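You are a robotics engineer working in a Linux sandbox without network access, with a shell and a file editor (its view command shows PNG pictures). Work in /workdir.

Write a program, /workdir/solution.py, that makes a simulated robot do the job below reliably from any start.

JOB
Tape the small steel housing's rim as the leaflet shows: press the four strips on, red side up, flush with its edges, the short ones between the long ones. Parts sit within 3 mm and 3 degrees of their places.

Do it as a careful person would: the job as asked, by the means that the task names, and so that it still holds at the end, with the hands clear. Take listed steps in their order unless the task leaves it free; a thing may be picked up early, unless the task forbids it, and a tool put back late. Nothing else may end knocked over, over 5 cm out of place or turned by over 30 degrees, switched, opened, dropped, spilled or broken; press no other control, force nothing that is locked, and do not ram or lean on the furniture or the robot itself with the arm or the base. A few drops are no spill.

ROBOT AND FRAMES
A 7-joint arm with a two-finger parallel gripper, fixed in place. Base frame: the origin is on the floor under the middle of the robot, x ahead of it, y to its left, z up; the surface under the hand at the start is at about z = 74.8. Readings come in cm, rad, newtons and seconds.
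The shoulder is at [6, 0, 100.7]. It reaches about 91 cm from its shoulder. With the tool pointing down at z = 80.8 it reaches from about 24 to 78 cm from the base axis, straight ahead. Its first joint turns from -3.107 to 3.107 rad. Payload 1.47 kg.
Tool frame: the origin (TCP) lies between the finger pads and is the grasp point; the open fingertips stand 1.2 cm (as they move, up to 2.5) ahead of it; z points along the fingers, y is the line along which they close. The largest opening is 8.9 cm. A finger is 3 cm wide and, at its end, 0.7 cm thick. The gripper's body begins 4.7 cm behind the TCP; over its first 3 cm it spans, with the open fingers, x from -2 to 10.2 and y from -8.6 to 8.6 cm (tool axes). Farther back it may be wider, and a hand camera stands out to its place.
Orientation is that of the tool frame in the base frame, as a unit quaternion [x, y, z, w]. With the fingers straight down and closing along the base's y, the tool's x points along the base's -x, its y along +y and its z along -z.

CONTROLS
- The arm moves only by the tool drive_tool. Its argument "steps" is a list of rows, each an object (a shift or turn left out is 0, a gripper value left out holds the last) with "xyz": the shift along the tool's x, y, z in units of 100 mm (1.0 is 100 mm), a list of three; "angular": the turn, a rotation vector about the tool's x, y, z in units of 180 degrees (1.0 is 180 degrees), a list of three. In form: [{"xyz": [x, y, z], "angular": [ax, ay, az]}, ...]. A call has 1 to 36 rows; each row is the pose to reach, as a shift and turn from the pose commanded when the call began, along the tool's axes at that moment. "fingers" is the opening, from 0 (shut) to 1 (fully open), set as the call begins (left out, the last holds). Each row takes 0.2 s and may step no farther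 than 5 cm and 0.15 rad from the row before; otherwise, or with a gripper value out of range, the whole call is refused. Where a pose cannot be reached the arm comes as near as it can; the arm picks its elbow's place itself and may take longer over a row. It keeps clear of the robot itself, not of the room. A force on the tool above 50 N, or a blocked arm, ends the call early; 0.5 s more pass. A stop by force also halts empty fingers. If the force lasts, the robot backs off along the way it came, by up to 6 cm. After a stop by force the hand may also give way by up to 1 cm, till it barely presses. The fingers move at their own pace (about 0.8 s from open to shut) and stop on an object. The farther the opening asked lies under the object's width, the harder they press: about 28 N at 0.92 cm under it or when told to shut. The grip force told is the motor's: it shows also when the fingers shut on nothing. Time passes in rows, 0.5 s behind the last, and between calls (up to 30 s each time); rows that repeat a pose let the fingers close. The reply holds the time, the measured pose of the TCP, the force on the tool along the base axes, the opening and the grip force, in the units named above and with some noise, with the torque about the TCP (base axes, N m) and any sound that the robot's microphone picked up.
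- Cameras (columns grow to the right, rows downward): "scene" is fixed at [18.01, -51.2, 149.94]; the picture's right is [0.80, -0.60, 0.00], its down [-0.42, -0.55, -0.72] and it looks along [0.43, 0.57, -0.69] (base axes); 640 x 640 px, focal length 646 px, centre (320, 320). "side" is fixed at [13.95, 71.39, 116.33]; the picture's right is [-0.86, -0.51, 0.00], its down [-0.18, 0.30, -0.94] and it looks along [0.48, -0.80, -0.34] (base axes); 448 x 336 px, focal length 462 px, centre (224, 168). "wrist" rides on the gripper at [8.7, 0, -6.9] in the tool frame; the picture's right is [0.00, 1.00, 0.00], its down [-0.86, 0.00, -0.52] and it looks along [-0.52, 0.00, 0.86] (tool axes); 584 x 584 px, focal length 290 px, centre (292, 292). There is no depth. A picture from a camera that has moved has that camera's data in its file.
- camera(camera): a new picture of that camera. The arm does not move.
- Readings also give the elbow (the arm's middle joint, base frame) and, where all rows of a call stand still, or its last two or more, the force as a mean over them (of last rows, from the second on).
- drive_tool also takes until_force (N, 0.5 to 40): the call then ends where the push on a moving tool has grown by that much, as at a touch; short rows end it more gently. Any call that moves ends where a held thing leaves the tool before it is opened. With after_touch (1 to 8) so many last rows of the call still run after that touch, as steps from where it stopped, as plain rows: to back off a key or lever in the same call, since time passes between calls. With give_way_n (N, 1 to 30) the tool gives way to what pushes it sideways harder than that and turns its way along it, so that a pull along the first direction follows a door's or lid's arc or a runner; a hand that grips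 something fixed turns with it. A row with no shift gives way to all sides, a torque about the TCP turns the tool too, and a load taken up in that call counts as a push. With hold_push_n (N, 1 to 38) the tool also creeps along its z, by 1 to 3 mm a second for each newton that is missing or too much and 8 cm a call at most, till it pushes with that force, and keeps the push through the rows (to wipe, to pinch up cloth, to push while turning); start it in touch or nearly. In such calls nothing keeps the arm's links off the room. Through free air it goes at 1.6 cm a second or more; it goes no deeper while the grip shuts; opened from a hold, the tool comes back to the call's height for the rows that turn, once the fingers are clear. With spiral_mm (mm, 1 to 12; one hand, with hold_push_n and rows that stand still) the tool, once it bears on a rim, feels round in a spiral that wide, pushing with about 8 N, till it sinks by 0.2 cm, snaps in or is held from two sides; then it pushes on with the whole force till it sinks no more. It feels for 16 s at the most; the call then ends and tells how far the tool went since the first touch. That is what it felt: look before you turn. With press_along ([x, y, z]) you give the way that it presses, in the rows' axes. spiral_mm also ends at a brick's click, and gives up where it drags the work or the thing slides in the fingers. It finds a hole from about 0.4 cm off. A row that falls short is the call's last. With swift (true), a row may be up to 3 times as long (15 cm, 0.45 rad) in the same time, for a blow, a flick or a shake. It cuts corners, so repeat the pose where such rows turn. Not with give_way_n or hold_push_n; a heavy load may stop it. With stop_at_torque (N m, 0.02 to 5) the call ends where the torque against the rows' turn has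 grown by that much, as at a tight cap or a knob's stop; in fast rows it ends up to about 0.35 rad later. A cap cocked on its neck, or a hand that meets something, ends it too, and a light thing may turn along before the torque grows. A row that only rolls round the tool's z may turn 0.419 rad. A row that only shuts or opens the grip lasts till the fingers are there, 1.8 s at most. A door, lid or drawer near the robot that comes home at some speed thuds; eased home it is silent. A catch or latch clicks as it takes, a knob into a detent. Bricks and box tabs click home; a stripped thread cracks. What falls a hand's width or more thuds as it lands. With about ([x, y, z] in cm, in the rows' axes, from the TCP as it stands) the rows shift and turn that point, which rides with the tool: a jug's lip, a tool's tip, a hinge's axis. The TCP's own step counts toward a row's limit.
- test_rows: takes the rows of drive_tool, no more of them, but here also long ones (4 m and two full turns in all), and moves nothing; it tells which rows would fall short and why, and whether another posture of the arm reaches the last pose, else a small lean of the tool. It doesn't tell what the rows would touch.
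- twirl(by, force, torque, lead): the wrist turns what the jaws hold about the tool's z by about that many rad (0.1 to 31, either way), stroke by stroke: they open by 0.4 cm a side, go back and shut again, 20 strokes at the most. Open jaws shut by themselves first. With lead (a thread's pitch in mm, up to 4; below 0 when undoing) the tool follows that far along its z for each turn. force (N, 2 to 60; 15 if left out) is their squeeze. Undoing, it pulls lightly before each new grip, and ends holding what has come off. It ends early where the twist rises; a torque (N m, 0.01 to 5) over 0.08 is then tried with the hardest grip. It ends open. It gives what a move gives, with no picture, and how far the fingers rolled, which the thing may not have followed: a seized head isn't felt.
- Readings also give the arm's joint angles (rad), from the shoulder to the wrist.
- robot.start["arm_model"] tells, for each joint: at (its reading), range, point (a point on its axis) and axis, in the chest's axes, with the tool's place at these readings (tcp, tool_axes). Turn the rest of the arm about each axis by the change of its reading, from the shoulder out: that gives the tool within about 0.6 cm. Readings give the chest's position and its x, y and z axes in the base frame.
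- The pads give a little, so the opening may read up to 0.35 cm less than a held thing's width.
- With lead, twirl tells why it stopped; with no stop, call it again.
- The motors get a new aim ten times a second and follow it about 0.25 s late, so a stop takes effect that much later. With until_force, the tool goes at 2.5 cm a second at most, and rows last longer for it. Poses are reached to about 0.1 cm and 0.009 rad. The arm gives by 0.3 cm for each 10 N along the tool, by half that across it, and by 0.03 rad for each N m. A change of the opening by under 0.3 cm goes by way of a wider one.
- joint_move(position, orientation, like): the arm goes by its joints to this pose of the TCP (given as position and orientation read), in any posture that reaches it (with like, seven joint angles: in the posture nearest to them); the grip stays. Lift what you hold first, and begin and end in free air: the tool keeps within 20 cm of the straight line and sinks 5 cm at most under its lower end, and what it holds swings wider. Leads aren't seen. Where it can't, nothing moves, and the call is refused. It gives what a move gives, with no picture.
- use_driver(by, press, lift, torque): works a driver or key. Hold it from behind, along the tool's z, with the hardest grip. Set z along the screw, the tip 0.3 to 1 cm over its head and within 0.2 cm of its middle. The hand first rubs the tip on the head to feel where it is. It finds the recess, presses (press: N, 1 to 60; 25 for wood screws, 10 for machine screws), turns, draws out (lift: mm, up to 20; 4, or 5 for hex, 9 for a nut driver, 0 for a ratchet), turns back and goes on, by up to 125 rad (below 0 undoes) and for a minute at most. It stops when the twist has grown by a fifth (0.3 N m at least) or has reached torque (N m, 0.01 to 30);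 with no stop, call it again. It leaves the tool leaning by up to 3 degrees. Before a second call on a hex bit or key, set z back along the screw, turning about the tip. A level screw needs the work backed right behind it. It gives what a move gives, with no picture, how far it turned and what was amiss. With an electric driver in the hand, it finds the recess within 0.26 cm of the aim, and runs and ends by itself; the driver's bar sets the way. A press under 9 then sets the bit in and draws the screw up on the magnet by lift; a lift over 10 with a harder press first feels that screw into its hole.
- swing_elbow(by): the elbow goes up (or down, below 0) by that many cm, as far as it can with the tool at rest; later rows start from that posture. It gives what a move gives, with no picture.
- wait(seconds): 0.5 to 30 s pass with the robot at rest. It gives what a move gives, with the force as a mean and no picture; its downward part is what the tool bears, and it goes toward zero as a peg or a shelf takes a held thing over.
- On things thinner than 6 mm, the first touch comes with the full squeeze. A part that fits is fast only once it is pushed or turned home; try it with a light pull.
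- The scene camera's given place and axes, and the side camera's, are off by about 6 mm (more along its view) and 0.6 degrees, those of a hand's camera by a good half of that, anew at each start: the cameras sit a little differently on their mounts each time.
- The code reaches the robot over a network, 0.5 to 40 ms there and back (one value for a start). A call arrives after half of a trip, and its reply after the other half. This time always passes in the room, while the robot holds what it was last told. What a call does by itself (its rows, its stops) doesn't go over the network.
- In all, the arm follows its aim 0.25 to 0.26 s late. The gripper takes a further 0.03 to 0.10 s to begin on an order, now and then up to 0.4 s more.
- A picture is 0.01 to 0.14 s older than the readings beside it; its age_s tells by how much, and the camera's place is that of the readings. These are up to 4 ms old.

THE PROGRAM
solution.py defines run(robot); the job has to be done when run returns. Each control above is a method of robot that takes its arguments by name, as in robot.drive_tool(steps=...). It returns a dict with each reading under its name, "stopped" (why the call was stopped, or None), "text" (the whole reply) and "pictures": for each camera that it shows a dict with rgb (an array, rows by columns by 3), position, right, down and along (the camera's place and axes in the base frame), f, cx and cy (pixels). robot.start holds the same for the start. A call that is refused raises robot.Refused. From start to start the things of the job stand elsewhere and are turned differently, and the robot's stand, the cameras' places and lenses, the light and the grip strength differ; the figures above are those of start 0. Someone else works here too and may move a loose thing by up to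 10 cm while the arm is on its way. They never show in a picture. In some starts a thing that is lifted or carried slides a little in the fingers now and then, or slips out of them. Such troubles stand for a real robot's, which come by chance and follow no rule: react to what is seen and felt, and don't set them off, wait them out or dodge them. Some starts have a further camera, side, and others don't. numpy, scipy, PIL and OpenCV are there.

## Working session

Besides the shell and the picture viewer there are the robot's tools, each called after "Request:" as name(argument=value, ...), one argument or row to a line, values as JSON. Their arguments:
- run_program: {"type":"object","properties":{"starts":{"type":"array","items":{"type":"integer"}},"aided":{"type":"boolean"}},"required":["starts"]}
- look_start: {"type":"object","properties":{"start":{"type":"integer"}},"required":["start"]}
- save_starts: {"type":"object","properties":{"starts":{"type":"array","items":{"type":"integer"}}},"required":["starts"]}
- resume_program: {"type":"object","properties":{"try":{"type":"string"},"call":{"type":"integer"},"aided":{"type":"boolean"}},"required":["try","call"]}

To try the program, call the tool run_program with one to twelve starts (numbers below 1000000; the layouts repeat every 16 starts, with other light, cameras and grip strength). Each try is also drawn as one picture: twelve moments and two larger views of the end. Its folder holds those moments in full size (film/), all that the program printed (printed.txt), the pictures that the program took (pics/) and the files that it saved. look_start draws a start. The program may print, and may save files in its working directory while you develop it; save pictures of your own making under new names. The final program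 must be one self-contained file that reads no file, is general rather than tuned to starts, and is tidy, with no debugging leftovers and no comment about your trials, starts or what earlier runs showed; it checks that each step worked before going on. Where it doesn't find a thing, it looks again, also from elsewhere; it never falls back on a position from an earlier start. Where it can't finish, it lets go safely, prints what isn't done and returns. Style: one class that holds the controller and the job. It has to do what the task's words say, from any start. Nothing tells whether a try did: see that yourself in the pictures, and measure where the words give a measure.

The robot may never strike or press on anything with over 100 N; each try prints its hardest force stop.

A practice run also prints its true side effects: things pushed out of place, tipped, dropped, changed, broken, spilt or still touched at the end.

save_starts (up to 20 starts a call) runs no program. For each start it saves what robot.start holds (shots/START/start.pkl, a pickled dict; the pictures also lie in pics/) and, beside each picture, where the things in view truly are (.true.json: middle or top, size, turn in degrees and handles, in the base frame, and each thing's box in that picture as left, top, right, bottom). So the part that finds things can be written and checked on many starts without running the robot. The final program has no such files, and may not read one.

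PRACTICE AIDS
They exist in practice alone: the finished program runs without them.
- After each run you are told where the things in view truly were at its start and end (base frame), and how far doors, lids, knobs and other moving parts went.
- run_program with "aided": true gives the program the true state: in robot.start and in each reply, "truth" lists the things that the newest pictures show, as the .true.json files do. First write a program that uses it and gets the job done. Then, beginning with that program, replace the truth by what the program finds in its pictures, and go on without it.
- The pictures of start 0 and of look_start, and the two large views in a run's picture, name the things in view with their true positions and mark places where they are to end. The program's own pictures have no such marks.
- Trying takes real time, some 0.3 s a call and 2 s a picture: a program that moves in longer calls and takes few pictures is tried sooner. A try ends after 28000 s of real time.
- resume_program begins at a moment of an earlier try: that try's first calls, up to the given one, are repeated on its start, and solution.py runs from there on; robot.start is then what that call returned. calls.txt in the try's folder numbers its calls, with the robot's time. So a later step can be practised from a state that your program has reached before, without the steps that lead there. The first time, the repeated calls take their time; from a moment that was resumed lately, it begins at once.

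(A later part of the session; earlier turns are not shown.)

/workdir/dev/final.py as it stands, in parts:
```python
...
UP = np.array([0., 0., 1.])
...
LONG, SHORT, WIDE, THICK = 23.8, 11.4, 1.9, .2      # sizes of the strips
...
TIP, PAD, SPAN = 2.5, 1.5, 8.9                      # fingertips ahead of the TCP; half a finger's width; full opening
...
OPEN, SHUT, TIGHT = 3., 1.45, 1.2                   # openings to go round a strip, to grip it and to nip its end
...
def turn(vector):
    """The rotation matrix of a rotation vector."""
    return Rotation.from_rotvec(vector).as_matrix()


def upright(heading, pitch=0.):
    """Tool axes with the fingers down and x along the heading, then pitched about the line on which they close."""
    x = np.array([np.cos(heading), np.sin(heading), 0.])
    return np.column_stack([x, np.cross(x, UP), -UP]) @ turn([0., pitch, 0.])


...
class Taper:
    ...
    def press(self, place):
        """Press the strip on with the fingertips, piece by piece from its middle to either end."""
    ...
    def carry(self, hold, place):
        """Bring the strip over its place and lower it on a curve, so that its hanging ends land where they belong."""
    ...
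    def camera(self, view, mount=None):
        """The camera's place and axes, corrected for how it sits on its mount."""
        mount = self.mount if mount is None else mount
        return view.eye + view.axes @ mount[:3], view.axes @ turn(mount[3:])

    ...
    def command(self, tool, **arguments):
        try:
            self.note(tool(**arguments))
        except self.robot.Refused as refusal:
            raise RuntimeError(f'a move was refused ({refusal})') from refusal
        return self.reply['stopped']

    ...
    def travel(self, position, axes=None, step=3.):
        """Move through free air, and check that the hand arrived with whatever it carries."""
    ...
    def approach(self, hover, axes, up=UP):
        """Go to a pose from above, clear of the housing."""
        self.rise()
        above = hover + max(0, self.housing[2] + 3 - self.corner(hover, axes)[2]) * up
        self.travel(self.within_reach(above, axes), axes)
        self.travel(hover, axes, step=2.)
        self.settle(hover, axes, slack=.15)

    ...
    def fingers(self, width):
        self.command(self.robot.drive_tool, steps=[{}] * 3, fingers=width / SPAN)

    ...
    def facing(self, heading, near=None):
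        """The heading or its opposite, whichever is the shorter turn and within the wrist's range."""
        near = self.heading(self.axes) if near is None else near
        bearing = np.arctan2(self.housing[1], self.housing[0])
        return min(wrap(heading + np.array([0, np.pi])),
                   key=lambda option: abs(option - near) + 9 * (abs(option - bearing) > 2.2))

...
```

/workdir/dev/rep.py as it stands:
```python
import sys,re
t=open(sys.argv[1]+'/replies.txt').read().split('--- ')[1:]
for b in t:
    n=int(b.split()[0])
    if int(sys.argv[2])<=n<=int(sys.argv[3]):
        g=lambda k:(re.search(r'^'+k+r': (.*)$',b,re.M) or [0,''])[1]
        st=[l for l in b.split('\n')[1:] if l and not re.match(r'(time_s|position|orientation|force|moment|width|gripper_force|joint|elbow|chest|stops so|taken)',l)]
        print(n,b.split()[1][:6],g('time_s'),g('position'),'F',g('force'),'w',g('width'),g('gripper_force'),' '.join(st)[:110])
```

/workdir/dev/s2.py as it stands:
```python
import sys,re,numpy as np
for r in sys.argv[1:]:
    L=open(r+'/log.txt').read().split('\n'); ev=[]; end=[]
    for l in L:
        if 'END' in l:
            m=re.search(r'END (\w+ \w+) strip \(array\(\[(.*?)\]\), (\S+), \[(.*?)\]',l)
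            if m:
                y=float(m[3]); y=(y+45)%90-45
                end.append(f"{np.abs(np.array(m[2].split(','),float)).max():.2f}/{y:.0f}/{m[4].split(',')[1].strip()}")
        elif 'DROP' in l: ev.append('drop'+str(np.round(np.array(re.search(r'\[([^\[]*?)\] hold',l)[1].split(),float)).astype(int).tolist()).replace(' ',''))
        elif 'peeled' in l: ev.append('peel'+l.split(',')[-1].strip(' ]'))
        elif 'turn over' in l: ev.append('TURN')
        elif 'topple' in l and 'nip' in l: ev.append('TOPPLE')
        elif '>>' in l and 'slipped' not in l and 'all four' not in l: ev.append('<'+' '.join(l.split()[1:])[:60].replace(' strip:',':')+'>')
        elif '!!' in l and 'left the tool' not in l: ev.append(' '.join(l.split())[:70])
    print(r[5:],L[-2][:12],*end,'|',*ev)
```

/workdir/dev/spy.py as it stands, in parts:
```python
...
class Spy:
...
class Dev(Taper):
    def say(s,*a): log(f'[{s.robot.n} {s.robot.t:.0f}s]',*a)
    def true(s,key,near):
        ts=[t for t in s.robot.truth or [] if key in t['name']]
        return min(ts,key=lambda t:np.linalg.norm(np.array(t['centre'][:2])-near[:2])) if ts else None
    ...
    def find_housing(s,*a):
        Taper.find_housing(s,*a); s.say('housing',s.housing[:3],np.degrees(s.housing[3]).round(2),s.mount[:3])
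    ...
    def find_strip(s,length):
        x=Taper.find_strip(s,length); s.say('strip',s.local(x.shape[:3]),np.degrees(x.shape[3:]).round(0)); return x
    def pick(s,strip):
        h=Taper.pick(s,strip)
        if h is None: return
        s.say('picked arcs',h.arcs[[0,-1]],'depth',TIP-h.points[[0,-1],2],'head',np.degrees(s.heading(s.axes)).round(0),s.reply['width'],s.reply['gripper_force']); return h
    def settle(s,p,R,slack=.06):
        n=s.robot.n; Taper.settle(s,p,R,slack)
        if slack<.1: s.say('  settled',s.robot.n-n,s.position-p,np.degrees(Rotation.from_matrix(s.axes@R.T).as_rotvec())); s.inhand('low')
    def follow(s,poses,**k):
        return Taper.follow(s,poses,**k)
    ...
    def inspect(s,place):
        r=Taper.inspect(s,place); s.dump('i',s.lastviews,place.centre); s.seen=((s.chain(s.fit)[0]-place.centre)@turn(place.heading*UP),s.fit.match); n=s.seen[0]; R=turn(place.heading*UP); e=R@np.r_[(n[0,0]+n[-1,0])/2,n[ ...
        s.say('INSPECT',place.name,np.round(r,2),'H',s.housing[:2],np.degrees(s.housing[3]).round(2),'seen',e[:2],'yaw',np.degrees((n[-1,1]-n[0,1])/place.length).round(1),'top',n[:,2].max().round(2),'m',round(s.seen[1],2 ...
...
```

```bash
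cd /workdir; ls runs | tail -60 | tr '\n' ' '; echo; python dev/s2.py runs/085_*; for r in runs/085_*; do echo $r; grep INSPECT $r/log.txt | awk '{ $1="";$2="";$3=""; print}' | cut -c1-150 | grep -v "\[0\.[012]" ; done
```

```text
068_start107 068_start108 068_start109 068_start110 068_start111 068_start112 068_start113 068_start114 068_start115 069_start104 070_start104 071_start102 072_start102 073_start102 074_start102 075_start102 076_start102 076_start106 076_start107 077_start102 077_start106 077_start107 077_start109 078_start102 078_start106 078_start107 078_start109 079_start102 080_start102 080_start106 080_start107 080_start109 081_start100 081_start101 081_start104 081_start105 081_start113 081_start115 082_start102 082_start107 083_start102 083_start106 083_start107 083_start110 084_start102 084_start106 084_start107 084_start111 085_start116 085_start117 085_start118 085_start119 085_start120 085_start121 085_start122 085_start123 085_start124 085_start125 085_start126 085_start127 
085_start116 [291 404s] E 0.10/0/82.4 0.01/0/82.4 0.10/0/82.4 0.02/0/82.4 |
085_start117 [339 481s] E 0.01/0/82.4 0.11/0/82.4 0.11/0/82.4 0.10/0/82.4 | drop[1,-16,5] peel78.6 !! reach 273 [70.54, -33.88, 90.84]
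085_start118 [402 622s] E 0.08/0/82.4 0.12/0/82.4 0.03/0/82.4 0.07/1/82.4 | drop[-32,2,1] <far long: it is not flush with the rim; laying it agai> peel82.6 peel84.3
085_start119 [304 416s] E 0.01/0/82.4 0.01/0/82.4 0.02/0/82.4 0.08/0/82.4 |
085_start120 [354 505s] E 0.02/0/82.4 0.08/1/82.4 0.13/-1/82.4 0.03/1/82.4 | drop[4,-16,5] peel78.4 drop[14,-17,5] peel78.7
085_start121 [301 408s] E 0.08/0/82.4 0.10/-1/82.4 0.10/0/82.4 0.07/0/82.4 |
085_start122 [304 420s] E 0.07/0/82.4 0.10/0/82.4 0.06/0/82.4 0.10/0/82.4 |
085_start123 [339 480s] E 0.02/0/82.7 0.18/0/82.4 0.10/0/82.4 0.13/0/82.4 | drop[-26,8,14]
085_start124 [298 407s] E 0.02/0/82.4 0.02/0/82.4 0.03/0/82.4 0.10/1/82.4 |
085_start125 [451 744s] E 0.08/0/82.4 0.12/0/82.4 0.03/0/82.4 0.10/0/82.4 | drop[-32,-16,15] peel76.2 drop[-31,-13,2] peel74.2 peel75.2 drop[7,-16,5] peel78.5
085_start126 [308 425s] E 0.02/0/82.4 0.10/0/82.4 0.13/0/82.4 0.03/0/82.4 |
085_start127 [847 1789s]  0.10/0/82.4 0.01/0/82.4 | drop[-32,1,15] drop[-20,-16,13] peel75.5 drop[-30,-16,8] peel74.4 peel76.3 <near long: it is not flush with the rim; laying it aga> peel82.5 peel82.4 peel82.4 peel82.5 TURN peel74.2 peel74.2 peel76.2 <near long: it is not flush with the rim; laying it aga> peel84.3 drop[1,-7,4] peel82.4 peel82.5 peel75.8 drop[0,-8,13] <near long: it lies where the fingers cannot get at it> <far long: it lies where the fingers cannot get at it> drop[7,-16,5] peel78.5 <not done: near long strip, far long strip>
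runs/085_start116
runs/085_start117
   right short strip [ 0.13 -0.04] H [62.44 -9.7 ] -89.92 seen [-0.09 0.06] yaw 0.4 top 0.16 m 1.0 true (array([-0.01, 0.1 ]), 0.0, [82.2, 82.4], [62.
runs/085_start118
runs/085_start119
runs/085_start120
runs/085_start121
   near long strip [ 0.09 -0.04] H [ 62.42 -14.74] -90.06 seen [ 0.04 -0. ] yaw 0.2 top 0.16 m 1.0 true (array([-0. , -0.01]), -90.0, [82.2, 82.4], [6
   right short strip [ 0.04 -0.05] H [ 62.36 -14.64] -90.18 seen [-0.02 -0.03] yaw 0.0 top 0.15 m 1.0 true (array([-0.07, -0. ]), 0.0, [82.2, 82.4], [
runs/085_start122
   left short strip [ 0.04 -0.01] H [62.4 0.34] -89.85 seen [-0.03 0.02] yaw -0.0 top 0.19 m 1.0 true (array([-0.07, 0. ]), -180.0, [82.2, 82.5], [62.
   left short strip [ 0.05 -0.01] H [62.4 0.35] -89.79 seen [-0.04 0.02] yaw -0.1 top 0.19 m 1.0 true (array([-0.06, 0. ]), -180.0, [82.2, 82.4], [62.
   right short strip [ 0.11 -0.03] H [62.37 0.37] -89.79 seen [ 0. -0.09] yaw 0.3 top 0.17 m 0.97 true (array([-0.04, -0.1 ]), 0.0, [82.2, 82.4], [62.
runs/085_start123
   far long strip [ 0.23 -0.01] H [57.34 0.35] -90.03 seen [-0.03 0.23] yaw -0.2 top 0.19 m 1.0 true (array([-0.1, 0.2]), -90.0, [82.2, 82.4], [57.4, 
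   left short strip [ 0.13 -0.07] H [57.33 0.33] -89.89 seen [-0.06 0.08] yaw -0.3 top 0.13 m 1.0 true (array([-0.08, 0.1 ]), 180.0, [82.2, 82.4], [57
   right short strip [ 0.15 -0.1 ] H [57.33 0.38] -89.86 seen [-0.12 -0.05] yaw 0.3 top 0.1 m 1.0 true (array([-0.13, -0. ]), 0.0, [82.2, 82.4], [57.3
runs/085_start124
   right short strip [ 0.18 -0.06] H [57.41 -9.68] -89.83 seen [-0.02 0.14] yaw 0.4 top 0.14 m 1.0 true (array([-0.03, 0.1 ]), 1.0, [82.2, 82.4], [57.
runs/085_start125
runs/085_start126
   left short strip [ 0.1 -0.07] H [62.39 0.39] -90.06 seen [-0.07 0.07] yaw 0.1 top 0.13 m 1.0 true (array([-0.11, 0.1 ]), -180.0, [82.2, 82.4], [62.
   right short strip [ 0.09 -0.03] H [62.41 0.41] -90.16 seen [ 0.01 -0.04] yaw 0.5 top 0.17 m 0.99 true (array([ 0.03, -0. ]), 0.0, [82.2, 82.4], [62
runs/085_start127
   near long strip [0.33 0.16] H [57.32 0.38] -90.28 seen [-0.11 -0.13] yaw 0.9 top 0.36 m 1.0 true (array([-0.1 , -0.13]), -89.0, [82.2, 82.4], [57.3
   right short strip [ 0.06 -0.06] H [57.39 0.24] -89.95 seen [-0.01 -0.04] yaw -0.2 top 0.14 m 1.0 true (array([-0.01, -0. ]), 180.0, [82.2, 82.4], [
```

```bash
cd /workdir; cut -c1-190 runs/085_start127/log.txt | grep -v "hand low\|settled" | head -120; grep -h "not flush" -B2 runs/0[5-8]*/log.txt | grep INSPECT | cut -c1-170
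```

```text
[27 46s] housing [57.32  0.35 82.2 ] -89.98 [ 0.36 -0.17  0.07]
[33 54s] find at [-27.   2.  -4.] [(23.8, 1.0, 1.0), (23.8, 1.0, 1.0)]
[33 54s] strip [-29.9    1.56  -6.97] [ 90.  -0. -32. -37. -18.   7.  33.  34.  27.]
[38 67s] picked arcs [0.5 3.7] depth [0.45 1.7 ] head 90.0 1.89 12.8
      >> near long strip: the strip slipped out of the fingers; trying again
[40 72s] DROP at [-31.88   1.32  15.13] holding False
[41 72s]      long  [-31.65   1.29   4.9 ] -91.0 33 [81.7, 92.5]
[41 72s]      long  [-28.15   7.59  -4.5 ] -90.0 7 [74.8, 80.7]
[50 81s] find at [-31.97   1.44  -6.  ] [(23.8, 1.0, 1.0), (23.8, 0.98, 1.0)]
[50 81s] strip [-31.27   1.17  -6.71] [ 89.  -0. -48. -32.  -1.  25.  31.   0.  -6.]
[58 113s] picked arcs [-1.   2.2] depth [0.23 1.61] head 89.0 1.89 12.9
   !! 62 120.8 stopped in row 8: the held thing left the tool; the commanded pose is  [41.39, 20.83, 95.13]
      >> near long strip: the strip slipped out of the fingers; trying again
[62 121s] DROP at [-20.49 -15.92  12.93] holding False
[63 121s]      long  [-30.26 -16.31  -8.1 ] -92.0 0 [74.0, 74.2]
[72 130s] find at [-26.48 -15.92  -6.  ] [(23.8, 1.0, 0.85), (23.8, 1.0, 1.0)]
[72 130s] strip [-30.32 -16.25  -8.11] [88.  0. -1. -0.  0. -0. -0.  0. -0.]
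[72 130s]   peel
[77 143s]   nip True 1.87 [-39.51 -15.99  -8.16] [-0.2, -1.3, 1.1]
[89 185s]   peeled [74.0, 75.5]
[97 194s] find at [-30.32 -16.25  -8.11] [(23.8, 1.0, 1.0)]
[97 194s] strip [-29.57 -16.36  -7.25] [ 88.  -0.   2.  -0.   1.  20.  -3. -18.  -1.]
[105 226s] picked arcs [-0.8  2.2] depth [0.64 1.48] head 88.0 1.89 10.8
   !! 106 228.2 stopped in row 6: the held thing left the tool; the commanded pose is  [40.87, 30.49, 90.68]
      >> near long strip: the strip slipped out of the fingers; trying again
[106 228s] DROP at [-30.15 -16.44   8.48] holding False
[107 228s]      long  [-31.26 -16.41  -7.9 ] -100.0 6 [74.0, 74.5]
[116 238s] find at [-30.13 -16.28  -6.  ] [(23.8, 1.0, 1.0), (23.8, 1.0, 0.97)]
[116 238s] strip [-31.27 -16.39  -7.93] [80. -6. -0.  1. -1.  2. -2.  0. -1.]
[116 238s]   peel
[122 251s]   nip True 1.93 [-22.22 -17.95  -8.15] [0.2, -0.3, -0.5]
   !! 128 286.1 stopped in row 15: the held thing left the tool; the commanded pose is [39.3, 22.67, 77.9]
[133 292s]   peeled [74.0, 74.4]
[141 300s] find at [-31.27 -16.39  -7.96] [(23.8, 1.0, 0.76), (23.8, 0.99, 1.0)]
[141 300s] strip [-31.24 -16.32  -7.91] [82. -3.  0. -1.  1.  0. -0. -1.  2.]
[141 300s]   peel
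[146 313s]   nip True 1.87 [-22.09 -17.63  -8.16] [0.4, -0.1, 1.4]
[158 355s]   peeled [74.0, 76.3]
[166 363s] find at [-31.24 -16.32  -7.93] [(23.8, 1.0, 1.0)]
[166 363s] strip [-31.6  -16.32  -6.87] [ 82.  -1.   1.  35.   2. -34.  -2.   1.  -3.]
[174 396s] picked arcs [-1.6  1.9] depth [2.2  0.33] head 82.0 1.89 12.3
[190 418s] INSPECT near long strip [0.3  0.15] H [57.27  0.35] -89.97 seen [0.08 0.27] yaw -0.2 top 0.35 m 1.0 true (array([0.1, 0.3]), -90.0, [82.2, 82.5], [57.3, 0.3])
      >> near long strip: it is not flush with the rim; laying it again
[196 423s] find at [ 0.   -6.95  0.  ] [(23.8, 1.0, 1.0)]
[196 423s] strip [-0.26 -6.89  0.28] [90.  1.  3. -0. -1.  2. -2. -1.  0.]
[196 423s]   peel
[200 434s]   nip True 1.9 [-9.56 -6.77  0.13] [-0.5, 0.0, -1.6]
[211 477s]   peeled [82.2, 82.5]
[218 483s] find at [-0.26 -6.89  0.24] [(23.8, 1.0, 1.0)]
[218 483s] strip [ 0.97 -6.95  0.18] [89.  1.  0.  1. -1.  0.  1. -0.  2.]
[218 483s]   peel
[222 495s]   nip True 1.87 [10.31 -6.93  0.02] [0.8, 0.6, 0.2]
[234 537s]   peeled [82.2, 82.4]
[241 543s] find at [ 0.97 -6.95  0.22] [(23.8, 1.0, 1.0)]
[241 543s] strip [-0.23 -6.77  0.03] [90. -0. -1. -0. -1.  1.  0. -0.  1.]
[241 543s]   peel
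[245 555s]   nip True 1.87 [ 9.06 -6.86 -0.02] [0.0, -0.3, 0.7]
[256 596s]   peeled [82.2, 82.4]
[263 602s] find at [-0.23 -6.77  0.09] [(23.8, 1.0, 1.0)]
[263 602s] strip [-1.34 -6.72 -0.03] [90.  0. -2. -1.  0.  1.  0. -1.  5.]
[263 602s]   peel
[267 616s]   nip True 2.11 [ 8.02 -6.8  -0.13] [-0.3, -0.9, 0.3]
[270 625s]   nip True 1.98 [ 7.97 -6.75 -0.02] [0.7, 0.8, 0.6]
[273 629s]   nip True 1.89 [ 7.99 -6.72  0.11] [1.1, 1.4, -0.5]
   !! 279 663.2 stopped in row 10: the held thing left the tool; the commanded pose is [50.55, -7.06, 88.84]
[284 669s]   peeled [82.2, 82.5]
[290 675s] find at [-1.34 -6.72  0.02] [(23.8, 1.0, 1.0)]
[290 675s] strip [-2.24 -6.64  0.24] [90.  0.  1. -0. -1.  3. -2.  1.  0.]
[319 744s] find at [ -0.  -20.   -8.2] []
[325 752s] find at [ -2.72 -19.97  -8.05] []
[325 752s] strip [ -2.74 -19.99  -8.18] [90. -1. -2.  0. -0.  1. -1. -0.  0.]
[325 752s]   nip: turn over [ 0.02 -0.01 -1.  ]
[331 767s]   nip True 1.94 [-12.03 -19.85  -8.16] [-0.4, 0.1, 0.5]
[348 845s]   hand turned rel [ 0.    6.74 -7.73] -90.0 0 [-7.83 -7.63] 3.03 0.0
[355 853s] find at [ -0.  -20.   -8.2] [(23.8, 1.0, 1.0)]
[355 853s] strip [  0.24 -20.15  -8.08] [90.  1. -1.  1. -1.  0. -0. -0.  1.]
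[355 853s]   peel
[361 864s]   nip True 1.87 [ -9.04 -20.15  -8.16] [-0.7, -0.4, -0.6]
   !! 367 898.7 stopped in row 10: the held thing left the tool; the commanded pose is [37.07, 8.98, 80.1]
[372 905s]   peeled [74.0, 74.2]
[380 913s] find at [  0.24 -20.15  -8.07] [(23.8, 1.0, 1.0)]
[380 913s] strip [  2.06 -20.12  -8.05] [90.  1. -0. -0. -0. -0. -0. -0.  0.]
[380 913s]   peel
[385 923s]   nip True 1.9 [ 11.48 -20.09  -8.19] [0.1, 0.7, 0.4]
[396 963s]   peeled [74.0, 74.2]
[404 971s] find at [  2.06 -20.12  -8.05] [(23.8, 1.0, 1.0)]
[404 971s] strip [  0.73 -20.01  -7.95] [90.  0.  2. -1. -0. -0.  0. -1.  1.]
[404 971s]   peel
[410 983s]   nip True 1.89 [ -8.5  -19.95  -8.17] [0.6, 0.2, 0.5]
[421 1023s]   peeled [74.0, 76.2]
[429 1031s] find at [  0.72 -20.01  -7.95] [(23.8, 1.0, 1.0)]
[429 1031s] strip [  1.02 -20.04  -6.94] [ 90.  -0.   0.  -0.   3.  32.  -4. -30.  -1.]
[437 1062s] picked arcs [-1.6  1.8] depth [0.38 2.13] head 90.0 1.88 11.5
[453 1082s] INSPECT near long strip [0.33 0.16] H [57.32  0.38] -90.28 seen [-0.11 -0.13] yaw 0.9 top 0.36 m 1.0 true (array([-0.1 , -0.13]), -89.0, [82.2, 82.4], [57.3, 0.4])
      >> near long strip: it is not flush with the rim; laying it again
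[459 1087s] find at [ 0.07 -7.06 -0.  ] [(23.8, 1.0, 1.0)]
[459 1087s] strip [ 0.12 -7.12  0.21] [91.  2.  1.  0. -1.  0.  0.  0. -0.]
[459 1087s]   peel
[463 1103s]   nip True 2.15 [-9.15 -7.29 -0.08] [-0.2, 0.5, 0.0]
[466 1107s]   nip True 1.86 [-9.17 -7.34  0.02] [0.1, 0.5, -0.1]
[477 1148s]   peeled [82.2, 84.3]
[484 1154s] find at [ 0.12 -7.12  0.23] [(23.8, 1.0, 1.0)]
[484 1154s] strip [ 0.51 -7.19  1.14] [ 91.   0.  -1.   1.   2.  30.  -4. -27.   1.]
   !! 489 1168.3 stopped in row 12: the held thing left the tool; the commanded pose is [50.16, -0.14, 85.84]
      >> near long strip: the strip slipped out of the fingers; trying again
[489 1168s] DROP at [ 0.56 -7.16  3.64] holding False
[490 1168s]      long  [ 0.32 -7.22  0.2 ] -89.0 3 [82.2, 82.6]
[499 1178s] find at [ 0.56 -7.18 -6.  ] [(23.8, 1.0, 1.0)]
[499 1178s] strip [ 0.3  -7.22  0.19] [91.  1. -1.  3. -3.  3. -2. -0. -1.]
[499 1178s]   peel
[503 1187s]   nip True 1.87 [-8.86 -7.44  0.02] [-2.1, -1.6, 0.9]
[514 1228s]   peeled [82.2, 82.4]
[521 1235s] find at [ 0.3  -7.22  0.17] [(23.8, 1.0, 1.0)]
[521 1235s] strip [ 1.53 -7.22  0.14] [91.  2. -1.  1. -1.  0.  1. -0. -0.]
[543 1276s]   peel
[548 1285s]   nip False 1.16 [-7.81 -7.21  0.22] [0.4, -0.3, 0.5]
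[551 1289s]   nip True 1.8 [-7.8  -7.39  0.12] [0.9, -0.2, -0.5]
   !! 556 1321.3 stopped in row 6: the held thing left the tool; the commanded pose is  [49.92, 6.02, 92.55]
[561 1327s]   peeled [82.1, 82.5]
[567 1333s] find at [ 1.53 -7.22  0.17] [(23.8, 1.0, 1.0)]
[74 137s] INSPECT near long strip [0.27 2.27] H [57.28  0.29] -89.95 seen [-0.02 -0.27] yaw 0.0 top 2.47 m 1.0 true (array([-0.  , -0.29]), -90.0, [82.2, 84.7], [57.3, 0.
[196 331s] INSPECT far long strip [0.32 1.26] H [57.19  0.26] -89.85 seen [0.09 0.3 ] yaw 0.0 top 1.46 m 0.92 true (array([0.1 , 0.28]), -90.0, [82.2, 83.8], [57.2, 0.3])
[158 243s] INSPECT far long strip [0.51 0.98] H [62.41 -9.62] -89.63 seen [0.01 0.51] yaw 0.3 top 1.18 m 1.0 true (array([0.1 , 0.45]), -89.0, [82.2, 83.4], [62.3, -9.6])
[153 226s] INSPECT far long strip [ 0.32 -0.06] H [57.43 -9.7 ] -89.87 seen [0.02 0.29] yaw 0.5 top 0.14 m 1.0 true (array([0.  , 0.28]), -90.0, [82.2, 82.4], [57.4, -9.7
[190 418s] INSPECT near long strip [0.3  0.15] H [57.27  0.35] -89.97 seen [0.08 0.27] yaw -0.2 top 0.35 m 1.0 true (array([0.1, 0.3]), -90.0, [82.2, 82.5], [57.3, 0.3])
[453 1082s] INSPECT near long strip [0.33 0.16] H [57.32  0.38] -90.28 seen [-0.11 -0.13] yaw 0.9 top 0.36 m 1.0 true (array([-0.1 , -0.13]), -89.0, [82.2, 82.4], [57.3, 
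```

```bash
cd /workdir; for r in runs/082_* runs/083_*; do echo == $r; grep -h "RESULT\|INSPECT\|DROP" $r/log.txt | cut -c1-175 | head -30; done
```

```text
== runs/082_start102
[56 95s] INSPECT near long strip [0.08 0.11] H [57.3  -9.68] -89.92 seen [0.01 0.04] yaw -0.3 top 0.31 m 1.0 true (array([-0.  ,  0.01]), -90.0, [82.2, 82.5], [57.3, -9.7])
[77 184s] RESULT arcs [-9.56 -8.96]
[95 205s] INSPECT near long strip [inf inf] H [57.29 -9.72] -89.92 seen [-0.  0.] yaw -1.4 top 0.21 m 0.0 true (array([-0.  , -0.79]), 91.0, [82.2, 82.4], [57.3, -9.7])
== runs/082_start107
[54 95s] INSPECT near long strip [0.09 0.05] H [57.27  0.26] -89.72 seen [-0.01  0.09] yaw -0.1 top 0.25 m 1.0 true (array([-0.  ,  0.03]), -90.0, [82.2, 82.4], [57.3, 0.3])
[75 183s] RESULT arcs [9.17 9.77]
[79 186s] RESULT ERR a move was refused (row 1 steps farther than a row can; nothing moved)
[79 186s] DROP at [ 4.22 -7.06 24.56] holding False
== runs/083_start102
[55 96s] INSPECT near long strip [0.14 0.11] H [57.3  -9.66] -90.04 seen [-0.04  0.08] yaw 0.3 top 0.31 m 1.0 true (array([-0.  ,  0.09]), -90.0, [82.2, 82.5], [57.3, -9.7])
[87 154s] INSPECT far long strip [0.22 0.09] H [57.39 -9.67] -89.9 seen [-0.09 -0.08] yaw -0.5 top 0.29 m 1.0 true (array([ 0.  , -0.01]), -90.0, [82.2, 82.6], [57.3, -9.7])
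== runs/083_start106
[53 94s] INSPECT near long strip [0.1  0.16] H [62.28  0.34] -89.98 seen [-0.03  0.08] yaw 0.1 top 0.36 m 1.0 true (array([-0. ,  0.1]), -90.0, [82.2, 82.5], [62.3, 0.3])
[86 151s] INSPECT far long strip [0.15 0.11] H [62.29  0.24] -89.91 seen [0.01 0.1 ] yaw -0.5 top 0.31 m 1.0 true (array([0.  , 0.09]), -90.0, [82.2, 82.5], [62.3, 0.2])
== runs/083_start107
[53 95s] INSPECT near long strip [0.1  0.03] H [57.35  0.37] -89.9 seen [-0.07  0.07] yaw 0.0 top 0.23 m 1.0 true (array([-0.  ,  0.11]), -90.0, [82.2, 82.4], [57.3, 0.3])
[78 138s] INSPECT far long strip [0.07 0.04] H [57.36  0.32] -89.84 seen [ 0.04 -0.04] yaw 0.1 top 0.24 m 1.0 true (array([ 0.  , -0.02]), -90.0, [82.2, 82.4], [57.4, 0.3])
== runs/083_start110
[53 93s] INSPECT near long strip [0.18 0.1 ] H [62.33  0.32] -90.13 seen [-0.09  0.09] yaw 0.3 top 0.3 m 1.0 true (array([-0.1 ,  0.18]), -90.0, [82.2, 82.5], [62.3, 0.3])
[89 152s] INSPECT far long strip [0.06 0.05] H [62.34  0.34] -90.11 seen [-0.01  0.05] yaw -0.1 top 0.25 m 1.0 true (array([0.  , 0.01]), -90.0, [82.2, 82.4], [62.3, 0.3])
```

```bash
cd /workdir; cut -c1-190 runs/085_start123/log.txt | head -30; python dev/rep.py runs/085_start123 55 90; ls runs/085_start123 runs/085_start123/film
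```

```text
[27 46s] housing [57.32  0.35 82.17] -90.02 [-0.21  0.11  0.46]
[33 54s] find at [-27.   2.  -4.] [(23.8, 1.0, 1.0), (23.8, 1.0, 1.0)]
[33 54s] strip [-29.9    1.56  -7.02] [ 90.  -0. -32. -36. -18.   7.  32.  34.  27.]
[38 68s] picked arcs [0.5 3.7] depth [0.36 1.56] head 89.0 1.86 14.1
[46 87s]   settled 1 [ 0.02  0.02 -0.01] [-0.24 -0.08  0.18]
[47 87s]   hand low rel [-0.04 -2.26  1.09] -90.0 6 [-0.21  2.39] 1.86 13.7
[55 95s] INSPECT near long strip [0.08 0.3 ] H [57.32  0.3 ] -89.74 seen [0.   0.02] yaw -0.4 top 0.5 m 1.0 true (array([-0.  ,  0.03]), -90.0, [82.2, 82.7], [57.4, 0.3])
[98 147s] INSPECT near long strip [0.07 0.19] H [57.34  0.29] -89.85 seen [-0.01  0.03] yaw -0.3 top 0.39 m 1.0 true (array([-0.  ,  0.02]), -90.0, [82.2, 82.7], [57.4, 0.3])
[104 155s] find at [-28.25   7.62  -4.59] [(23.8, 0.98, 1.0)]
[104 155s] strip [-28.16   7.58  -7.07] [ 90.   0. -28. -33. -32.  -7.  18.  36.  33.]
[111 170s] picked arcs [-4.  -0.7] depth [1.72 0.36] head 90.0 1.91 13.1
   !! 113 174.6 stopped in row 11: the held thing left the tool; the commanded pose is [65.09, 26.44, 96.27]
      >> far long strip: the strip slipped out of the fingers; trying again
[113 175s] DROP at [-26.13   7.82  14.1 ] holding False
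[114 175s]      long  [-23.49   8.32  -5.67] -90.0 25 [74.8, 78.3]
[123 185s] find at [-25.95   7.81  -6.  ] [(23.8, 1.0, 0.98)]
[123 185s] strip [-23.61   8.3   -4.69] [ 90.   0.   8.  15.  10. -25. -27.  -5.   0.]
[146 239s] picked arcs [-0.   3.2] depth [2.16 0.74] head 90.0 1.9 13.3
[154 254s]   settled 3 [-0.05 -0.03  0.01] [-0.07 -0.08 -0.17]
[155 254s]   hand low rel [ 0.01 -1.25  0.47] -90.0 1 [-0.63  1.67] 1.9 13.1
[163 262s] INSPECT far long strip [0.21 0.26] H [57.3   0.32] -89.86 seen [-0.02  0.2 ] yaw -0.2 top 0.46 m 1.0 true (array([0.  , 0.18]), -90.0, [82.2, 82.5], [57.3, 0.3])
[207 314s] INSPECT far long strip [ 0.23 -0.01] H [57.34  0.35] -90.03 seen [-0.03  0.23] yaw -0.2 top 0.19 m 1.0 true (array([-0.1,  0.2]), -90.0, [82.2, 82.4], [57.4, 0.3])
[213 320s] find at [27.  2. -4.] [(11.4, 1.0, 1.0), (11.4, 1.0, 1.0)]
[213 320s] strip [22.77  1.45 -4.09] [88.  1.  0. -2.  0.  1. -2.]
[217 331s] picked arcs [-1.8  1.1] depth [1.38 1.38] head 89.0 1.89 11.8
[232 354s]   settled 8 [0.02 0.02 0.01] [ 0.23  0.11 -0.2 ]
[233 354s]   hand low rel [0.24 0.03 1.37] 180.0 1 [1.27 1.57] 1.89 12.6
[241 361s] INSPECT left short strip [0.13 0.02] H [57.37  0.3 ] -90.04 seen [-0.08  0.08] yaw -0.3 top 0.22 m 1.0 true (array([-0.11,  0.1 ]), 180.0, [82.2, 82.4], [57.4, 0.3])
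[275 399s] INSPECT left short strip [ 0.13 -0.07] H [57.33  0.33] -89.89 seen [-0.06  0.08] yaw -0.3 top 0.13 m 1.0 true (array([-0.08,  0.1 ]), 180.0, [82.2, 82.4], [57.4, 0.3])
[281 406s] find at [23.17  7.4  -4.08] [(11.4, 1.0, 1.0)]
55 camera   F  w   
56 drive_ 97.3 [44.63, -2.33, 103.5] F [0.2, -0.5, 0.2] w 0.54 0.2 mean force: [0.01, 0.31, 0.04]
57 drive_ 99.2 [50.49, 0.19, 87.52] F [0.3, 0.3, 1.1] w 0.54 0.1 
58 drive_ 100.1 [50.3, 0.3, 86.42] F [0.8, 0.2, 0.0] w 0.54 0.0 
59 drive_ 101.1 [50.41, 0.23, 86.23] F [-0.2, -0.1, -0.6] w 0.54 0.0 
60 drive_ 102.6 [50.34, 0.2, 85.19] F [-0.9, -1.1, 3.5] w 0.6 0.8 
61 drive_ 104.6 [50.19, 0.14, 85.07] F [-4.7, -0.5, 18.5] w 0.0 7.8 mean force: [-5.76, -1.35, 17.25]
62 drive_ 105.8 [49.99, 0.17, 85.69] F [-0.4, -0.2, -0.7] w 0.48 0.0 stopped in row 2: the held thing left the tool; the commanded pose is now the measured one
63 drive_ 106.7 [50.21, 0.13, 86.64] F [0.8, 0.1, -0.5] w 0.48 0.0 
64 drive_ 107.8 [50.28, 3.64, 86.24] F [0.5, -0.4, 0.6] w 0.48 0.0 
65 drive_ 109.3 [50.41, 3.76, 85.16] F [-1.8, -0.3, 5.5] w 0.53 0.5 
66 drive_ 110.6 [50.45, 3.81, 85.12] F [-2.5, -0.4, 16.6] w 0.53 1.6 mean force: [-4.64, -1.09, 16.43]
67 drive_ 111.6 [50.06, 3.8, 85.6] F [-0.7, 0.0, 0.0] w 0.47 0.0 
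68 drive_ 112.5 [50.42, 3.82, 86.73] F [-1.0, 0.0, 1.3] w 0.47 0.1 
69 drive_ 113.6 [50.39, 7.03, 86.32] F [-0.2, 0.3, 0.0] w 0.47 0.0 
70 drive_ 115.1 [50.28, 7.08, 84.93] F [0.7, -0.4, 1.1] w 0.47 0.1 
71 drive_ 116.5 [50.33, 7.06, 84.9] F [-2.6, -1.2, 17.7] w 0.55 2.2 mean force: [-4.67, -0.66, 15.71]
72 drive_ 117.4 [49.93, 7.06, 85.4] F [-0.3, -0.6, -0.5] w 0.49 0.0 
73 drive_ 118.3 [50.29, 7.06, 86.48] F [1.1, 1.1, 0.6] w 0.49 0.1 
74 drive_ 119.4 [50.39, 10.5, 86.13] F [0.0, -1.0, 0.0] w 0.49 0.0 
75 drive_ 120.8 [50.3, 10.37, 85.01] F [0.4, 0.1, 0.0] w 0.49 0.0 
76 drive_ 122.1 [50.36, 10.45, 84.89] F [-3.2, -0.9, 18.3] w 0.56 2.3 mean force: [-4.03, -1.2, 15.04]
77 drive_ 123.0 [50.05, 10.33, 85.38] F [0.5, 1.2, -0.8] w 0.52 0.1 
78 drive_ 123.9 [50.29, 10.44, 86.51] F [0.9, 0.5, -0.8] w 0.52 0.0 
79 drive_ 125.7 [50.33, -3.06, 86.27] F [-0.8, -1.1, 0.1] w 0.52 0.1 
80 drive_ 127.2 [50.41, -3.13, 84.91] F [0.2, 0.0, 1.1] w 0.52 0.0 
81 drive_ 128.5 [50.43, -3.13, 84.88] F [-4.3, 0.0, 19.4] w 0.55 2.1 mean force: [-5.0, 0.55, 16.25]
82 drive_ 129.4 [50.1, -3.1, 85.51] F [0.7, -0.4, -0.5] w 0.51 0.1 
83 drive_ 130.3 [50.46, -3.11, 86.41] F [-0.2, 0.3, -0.3] w 0.51 0.0 
84 drive_ 131.5 [50.42, -6.6, 86.24] F [0.0, -0.5, -0.5] w 0.51 0.1 
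85 drive_ 133.0 [50.31, -6.53, 84.91] F [-0.3, -0.9, 0.6] w 0.51 0.2 
86 drive_ 134.3 [50.36, -6.52, 84.87] F [-4.8, 1.5, 19.1] w 0.56 2.7 mean force: [-5.47, 1.15, 15.95]
87 drive_ 135.2 [49.81, -6.53, 85.53] F [-1.3, 0.9, -0.5] w 0.47 0.0 
88 drive_ 136.2 [50.48, -6.54, 86.44] F [0.1, 0.0, -0.1] w 0.47 0.1 
89 drive_ 137.3 [50.52, -10.01, 86.08] F [0.1, 0.4, 0.2] w 0.47 0.0 
90 drive_ 138.6 [50.32, -9.87, 84.98] F [0.7, 0.2, -0.6] w 0.47 0.0 
runs/085_start123:
calls.txt
f_033.pkl
f_104.pkl
f_123.pkl
f_213.pkl
f_281.pkl
film
film.png
i_055.pkl
i_098.pkl
i_163.pkl
i_207.pkl
i_241.pkl
i_275.pkl
i_301.pkl
i_335.pkl
log.txt
pics
printed.txt
replies.txt
solution.py

runs/085_start123/film:
00_0s.png
01_30s.png
02_58s.png
03_85s.png
04_109s.png
05_137s.png
06_175s.png
07_206s.png
08_264s.png
09_330s.png
10_409s.png
11_480s.png
```

View /workdir/start0/pics/000_scene.png

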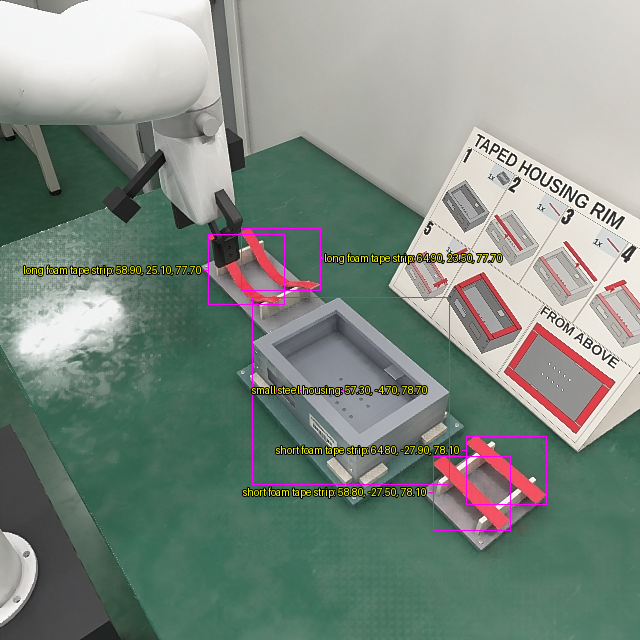

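```bash
cd /workdir; cat > dev/x15.py <<'EOF'

LIMIT=900
class W(Dev):
    def state(s,place,tag):
        s.robot.camera(camera='scene'); t=s.true('long',place.centre); h=s.true('housing',place.centre)
        d=(np.array(t['centre'])-h['centre']-(place.centre-s.housing[:3]))@turn(place.heading*UP)
        s.say('RESULT',tag,d[:2],t['yaw'],t['foot_top_z'],'H',h['centre'][:2],h['yaw'],'w',s.reply['width'],s.reply['gripper_force'],'F',s.reply['force'])
    def squeeze(s,place,run):
        axes=upright(s.facing(place.heading)); way=upright(place.heading)[:,0]
        spot=place.centre+run*way+(TIP-.4)*UP
        s.fingers(OPEN+.6); s.approach(spot+1.5*UP,axes); s.travel(spot,axes,step=.5)
        s.command(s.robot.drive_tool,steps=[{}]*8,fingers=0.); s.state(place,f'squeeze {run}')
        s.fingers(OPEN+.6); s.travel(s.position+2*UP); s.state(place,'   after')
    def push(s,place,sign,stop):
        axes=upright(s.facing(place.heading)); way=sign*upright(place.heading)[:,0]
        spot=place.centre+(LONG/2+PAD+1.6)*way+(TIP+.05)*UP
        s.fingers(.5); s.approach(spot+1.5*UP,axes); s.travel(spot,axes,step=.5); s.settle(spot,axes,.1)
        F=[]
        for d in np.arange(.8,1.61-stop,.1):
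            rows=[(spot-d*way,axes)]*3; s.follow(rows); f=np.array(s.reply.get('mean force',s.reply['force']))@way
            F.append((round(1.6-float((spot-s.position)@way),2),round(float(f),1)))
            if f>14: break
        s.say('RESULT F',*F); s.state(place,f'push {sign} {stop}')
        s.travel(s.position+.6*way); s.travel(s.position+2*UP); s.state(place,'   after')
def run(robot):
    h=W(Spy(robot)); h.fingers(OPEN); h.find_housing()
    for place,off in zip(h.places[:2],([.6,.4,0],[-.5,-.35,0])):
        hold=h.pick(h.find_strip(LONG)); h.hints[LONG].pop()
        false=SimpleNamespace(**vars(place)); false.centre=place.centre+turn(place.heading*UP)@off; false.heading+=.01
        h.carry(hold,false); h.state(place,'laid'); h.inspect(place)
        for r in (8,-8,0): h.squeeze(place,r)
        sg=np.sign(off[0])
        h.push(place,sg,0.); h.inspect(place)
        h.press(place); h.inspect(place); h.taped.append(place)
EOF
cat dev/final.py dev/spy.py dev/x15.py > solution.py
```

```text
(no output)
```

Request:
run_program(
  starts=[102,107],
  aided=true,
)

```text
start 102: the program ran to its end; ended at 381 s after 279 calls; force stops 0; side effects: none; picture: runs/086_start102/film.png
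truly, at the start (base frame, cm): long foam tape strip middle [58.9, 20.1, 77.7], turned -90.0 degrees; long foam tape strip middle [64.9, 18.5, 77.7], turned -90.0 degrees; short foam tape strip middle [58.8, -32.5, 78.1], turned -91.0 degrees; short foam tape strip middle [64.8, -32.9, 78.1], turned -88.0 degrees; small steel housing middle [57.3, -9.7, 78.7], turned -90.0 degrees
truly, at the end (base frame, cm): long foam tape strip middle [50.6, -10.3, 82.3], turned -92.0 degrees; long foam tape strip middle [64.0, -9.3, 82.3], turned -90.0 degrees; short foam tape strip middle [58.8, -32.5, 78.1], turned -91.0 degrees; short foam tape strip middle [64.8, -32.9, 78.1], turned -88.0 degrees; taping leaflet middle [84.1, 0.9, 87.3], turned -84.0 degrees; small steel housing middle [57.3, -9.7, 78.7], turned -90.0 degrees

start 107: the program ran to its end; ended at 476 s after 345 calls; force stops 0; side effects: none; picture: runs/086_start107/film.png
truly, at the start (base frame, cm): long foam tape strip middle [58.9, 30.1, 77.7], turned -90.0 degrees; long foam tape strip middle [64.9, 28.5, 77.7], turned -90.0 degrees; short foam tape strip middle [58.8, -22.5, 78.1], turned -91.0 degrees; short foam tape strip middle [64.8, -22.9, 78.1], turned -88.0 degrees; small steel housing middle [57.3, 0.3, 78.7], turned -90.0 degrees
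truly, at the end (base frame, cm): long foam tape strip middle [50.4, -0.4, 82.3], turned -90.0 degrees; long foam tape strip middle [64.2, 0.8, 82.3], turned -89.0 degrees; short foam tape strip middle [58.8, -22.5, 78.1], turned -91.0 degrees; short foam tape strip middle [64.8, -22.9, 78.1], turned -88.0 degrees; small steel housing middle [57.4, 0.2, 78.7], turned -90.0 degrees; taping leaflet middle [84.3, -0.8, 87.3], turned -97.0 degrees
the housing is not where it was; looking for it again
the housing is not where it was; looking for it again
the housing is not where it was; looking for it again
```

```bash
cd /workdir; for r in runs/086_*; do echo == $r; grep -h "RESULT\|INSPECT\|DROP\|!!" $r/log.txt | cut -c1-220 ; done
```

```text
== runs/086_start102
[52 90s] RESULT laid [0.6 0.4] -89.0 [82.2, 82.5] H [57.3, -9.7] -90.0 w 3.0 0.0 F [-0.4, -0.1, 0.0]
[57 95s] INSPECT near long strip [inf inf] H [57.29 -9.68] -90.0 seen [ 0.46 -0.09] yaw 0.7 top 0.32 m 0.55 true (array([ 0.4, -0.6]), -89.0, [82.2, 82.5], [57.3, -9.7])
[63 104s] RESULT squeeze 8 [0.6 0.2] -92.0 [82.2, 82.5] H [57.3, -9.7] -90.0 w 2.03 24.9 F [0.7, -0.5, 1.8]
[66 106s] RESULT    after [0.6 0.2] -92.0 [82.2, 82.5] H [57.3, -9.7] -90.0 w 3.61 0.0 F [0.6, 0.8, -0.5]
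[73 120s] RESULT squeeze -8 [0.7 0.3] -92.0 [82.2, 82.5] H [57.2, -9.6] -90.0 w 2.47 25.1 F [2.5, 0.5, 0.4]
[76 122s] RESULT    after [0.7 0.3] -92.0 [82.2, 82.5] H [57.2, -9.6] -90.0 w 3.63 0.0 F [0.3, -0.1, -0.3]
[83 135s] RESULT squeeze 0 [0.6 0.2] -92.0 [82.2, 82.5] H [57.2, -9.7] -90.0 w 2.22 24.6 F [2.9, 1.3, 0.4]
[86 137s] RESULT    after [0.6 0.2] -92.0 [82.2, 82.5] H [57.2, -9.7] -90.0 w 3.6 0.1 F [0.1, -0.9, 0.2]
[99 153s] RESULT F (0.79, 0.1) (0.66, 0.3) (0.67, 0.0) (0.62, 2.3) (0.52, 5.1) (0.5, 7.1) (0.48, 11.7) (0.48, 16.3)
[100 153s] RESULT push 1.0 0.0 [0.6 0.3] -92.0 [82.2, 82.5] H [57.2, -9.6] -90.0 w 0.49 1.3 F [1.3, -17.0, 0.4]
[103 155s] RESULT    after [0.4 0.3] -92.0 [82.2, 84.3] H [57.2, -9.6] -90.0 w 0.48 0.1 F [-0.5, -2.9, 1.0]
[108 160s] INSPECT near long strip [0.88 0.03] H [57.22 -9.61] -90.11 seen [ 0.24 -0.62] yaw -1.8 top 0.23 m 1.0 true (array([ 0.3 , -0.61]), -92.0, [82.2, 82.5], [57.2, -9.6])
[152 212s] INSPECT near long strip [0.88 0.03] H [57.28 -9.58] -90.02 seen [ 0.24 -0.62] yaw -1.9 top 0.23 m 1.0 true (array([ 0.3, -0.6]), -92.0, [82.2, 82.4], [57.2, -9.6])
[177 253s] RESULT laid [-0.5 -0.3] -90.0 [82.2, 82.6] H [57.2, -9.6] -90.0 w 2.98 0.0 F [0.3, -0.6, 0.7]
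[182 258s] INSPECT far long strip [0.63 0.24] H [57.23 -9.56] -90.02 seen [-0.33  0.48] yaw 0.4 top 0.44 m 1.0 true (array([-0.3,  0.5]), -90.0, [82.2, 82.6], [57.2, -9.6])
[188 271s] RESULT squeeze 8 [-0.5 -0.3] -89.0 [82.2, 82.4] H [57.3, -9.6] -90.0 w 2.15 24.8 F [-0.9, -0.9, -0.7]
[191 273s] RESULT    after [-0.5 -0.3] -89.0 [82.2, 82.4] H [57.3, -9.6] -90.0 w 3.64 0.1 F [0.0, -0.3, -0.7]
[198 286s] RESULT squeeze -8 [-0.5 -0.3] -90.0 [82.2, 82.4] H [57.4, -9.6] -90.0 w 2.33 25.0 F [-1.4, -1.0, 0.1]
[201 289s] RESULT    after [-0.5 -0.3] -89.0 [82.2, 82.4] H [57.4, -9.6] -90.0 w 3.61 0.0 F [0.1, 0.3, -0.3]
[208 302s] RESULT squeeze 0 [-0.5 -0.3] -90.0 [82.2, 82.4] H [57.4, -9.6] -90.0 w 2.27 25.2 F [-0.5, -0.1, 1.3]
[211 304s] RESULT    after [-0.5 -0.3] -90.0 [82.2, 82.4] H [57.4, -9.6] -90.0 w 3.63 0.0 F [0.4, -0.5, -0.5]
[226 322s] RESULT F (0.76, -0.1) (0.78, -0.1) (0.56, 0.3) (0.47, 0.2) (0.48, -0.2) (0.38, 2.4) (0.25, 3.2) (0.25, 4.4) (0.23, 7.0)
[227 322s] RESULT push -1.0 0.0 [-0.4 -0.3] -90.0 [82.2, 82.4] H [57.3, -9.7] -90.0 w 0.36 0.8 F [0.1, 7.4, -0.9]
[230 324s] RESULT    after [-0.4 -0.3] -90.0 [82.2, 82.4] H [57.3, -9.7] -90.0 w 0.44 0.0 F [0.4, -0.5, 0.7]
[235 329s] INSPECT far long strip [0.61 0.01] H [57.3  -9.72] -90.2 seen [-0.29  0.47] yaw 0.4 top 0.21 m 1.0 true (array([-0.3 ,  0.42]), -90.0, [82.2, 82.4], [57.3, -9.7])
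[279 381s] INSPECT far long strip [0.61 0.04] H [57.34 -9.78] -90.2 seen [-0.31  0.47] yaw 0.4 top 0.24 m 1.0 true (array([-0.3 ,  0.42]), -90.0, [82.2, 82.4], [57.3, -9.7])
== runs/086_start107
[51 90s] RESULT laid [0.59 0.4 ] -90.0 [82.2, 82.6] H [57.3, 0.3] -90.0 w 3.0 0.1 F [0.3, 0.7, 0.3]
[56 94s] INSPECT near long strip [inf inf] H [57.29  0.35] -89.99 seen [ 0.47 -0.6 ] yaw 0.6 top 0.25 m 0.68 true (array([ 0.4, -0.6]), -90.0, [82.2, 82.6], [57.3, 0.3])
[62 103s] RESULT squeeze 8 [0.7 0.3] -92.0 [82.2, 82.5] H [57.3, 0.4] -90.0 w 2.01 27.7 F [-1.3, 0.1, 1.9]
[65 105s] RESULT    after [0.7 0.3] -92.0 [82.2, 82.5] H [57.3, 0.4] -90.0 w 3.61 0.1 F [0.1, 0.5, -0.8]
[72 115s] RESULT squeeze -8 [0.7 0.1] -90.0 [82.2, 82.4] H [57.3, 0.4] -90.0 w 2.0 27.4 F [-0.8, 1.8, 2.1]
[75 117s] RESULT    after [0.7 0.1] -90.0 [82.2, 82.4] H [57.3, 0.4] -90.0 w 3.6 0.1 F [0.0, -1.0, -0.2]
[82 126s] RESULT squeeze 0 [ 0.6 -0. ] -90.0 [82.2, 82.4] H [57.3, 0.3] -90.0 w 1.98 27.7 F [-1.2, 2.6, 1.1]
[85 128s] RESULT    after [ 0.6 -0. ] -90.0 [82.2, 82.4] H [57.3, 0.3] -90.0 w 3.58 0.0 F [-0.3, 0.0, -0.8]
[98 145s] RESULT F (0.84, 0.1) (0.67, 1.1) (0.59, 2.0) (0.58, 1.1) (0.58, 4.1) (0.56, 8.0) (0.54, 12.9) (0.45, 17.9)
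[99 145s] RESULT push 1.0 0.0 [ 0.6 -0. ] -90.0 [82.2, 83.0] H [57.3, 0.4] -90.0 w 0.15 2.1 F [1.6, -17.4, 0.4]
[103 148s] RESULT    after [ 0.7 -0. ] -90.0 [82.2, 82.4] H [57.3, 0.4] -90.0 w 0.43 0.0 F [0.0, -0.2, -0.2]
[108 153s] INSPECT near long strip [inf inf] H [57.26  0.39] -90.09 seen [ 0.02 -0.07] yaw 0.1 top 0.4 m 0.55 true (array([-0.  , -0.71]), -90.0, [82.2, 82.4], [57.3, 0.4])
[152 205s] INSPECT near long strip [inf inf] H [57.28  0.36] -90.02 seen [0.03 0.15] yaw 0.1 top 0.28 m 0.55 true (array([-0. , -0.7]), -90.0, [82.2, 82.4], [57.3, 0.4])
[181 254s] RESULT laid [-0.5 -0.3] -89.0 [82.2, 82.5] H [57.3, 0.4] -90.0 w 3.0 0.0 F [-0.3, -0.2, -0.2]
[207 290s] INSPECT far long strip [inf inf] H [57.33  0.41] -89.73 seen [ 0.54 28.06] yaw -0.2 top -1.53 m 1.0 true (array([-0.3 ,  0.47]), -89.0, [82.2, 82.5], [57.3, 0.4])
[213 300s] RESULT squeeze 8 [-0.47 -0.2 ] -88.0 [82.2, 82.4] H [57.4, 0.4] -90.0 w 2.0 28.7 F [0.2, -1.0, -0.3]
[216 303s] RESULT    after [-0.47 -0.2 ] -88.0 [82.2, 82.4] H [57.4, 0.4] -90.0 w 3.59 0.0 F [0.3, -0.3, 0.7]
[223 316s] RESULT squeeze -8 [-0.47 -0.2 ] -89.0 [82.2, 82.4] H [57.4, 0.4] -90.0 w 2.37 27.9 F [-2.0, 0.8, 0.5]
[226 319s] RESULT    after [-0.47 -0.2 ] -89.0 [82.2, 82.4] H [57.4, 0.4] -90.0 w 3.6 0.2 F [-0.4, -0.1, 0.3]
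[233 332s] RESULT squeeze 0 [-0.47 -0.2 ] -89.0 [82.2, 82.4] H [57.4, 0.4] -90.0 w 2.17 28.1 F [-3.0, -0.5, -0.3]
[236 334s] RESULT    after [-0.47 -0.2 ] -89.0 [82.2, 82.4] H [57.4, 0.4] -90.0 w 3.62 0.1 F [-0.4, -0.4, 0.3]
[250 352s] RESULT F (0.84, -0.2) (0.68, -0.3) (0.61, -0.2) (0.5, -0.3) (0.51, 1.9) (0.33, 2.6) (0.33, 4.2) (0.32, 6.1) (0.29, 10.2)
[251 352s] RESULT push -1.0 0.0 [-0.47 -0.2 ] -89.0 [82.2, 82.4] H [57.4, 0.3] -90.0 w 0.38 1.6 F [0.8, 9.9, 0.3]
[254 354s] RESULT    after [-0.47 -0.2 ] -89.0 [82.2, 82.4] H [57.4, 0.3] -90.0 w 0.49 0.0 F [0.9, -0.4, 0.9]
[280 391s] INSPECT far long strip [inf inf] H [57.33  0.26] -90.28 seen [ 0.55 28.28] yaw -0.7 top -1.53 m 1.0 true (array([-0.2 ,  0.53]), -89.0, [82.2, 82.4], [57.4, 0.3])
[345 476s] INSPECT far long strip [inf inf] H [57.37  0.23] -89.92 seen [ 0.5  28.26] yaw -0.4 top -1.53 m 1.0 true (array([-0.2 ,  0.59]), -89.0, [82.2, 82.4], [57.4, 0.2])
```

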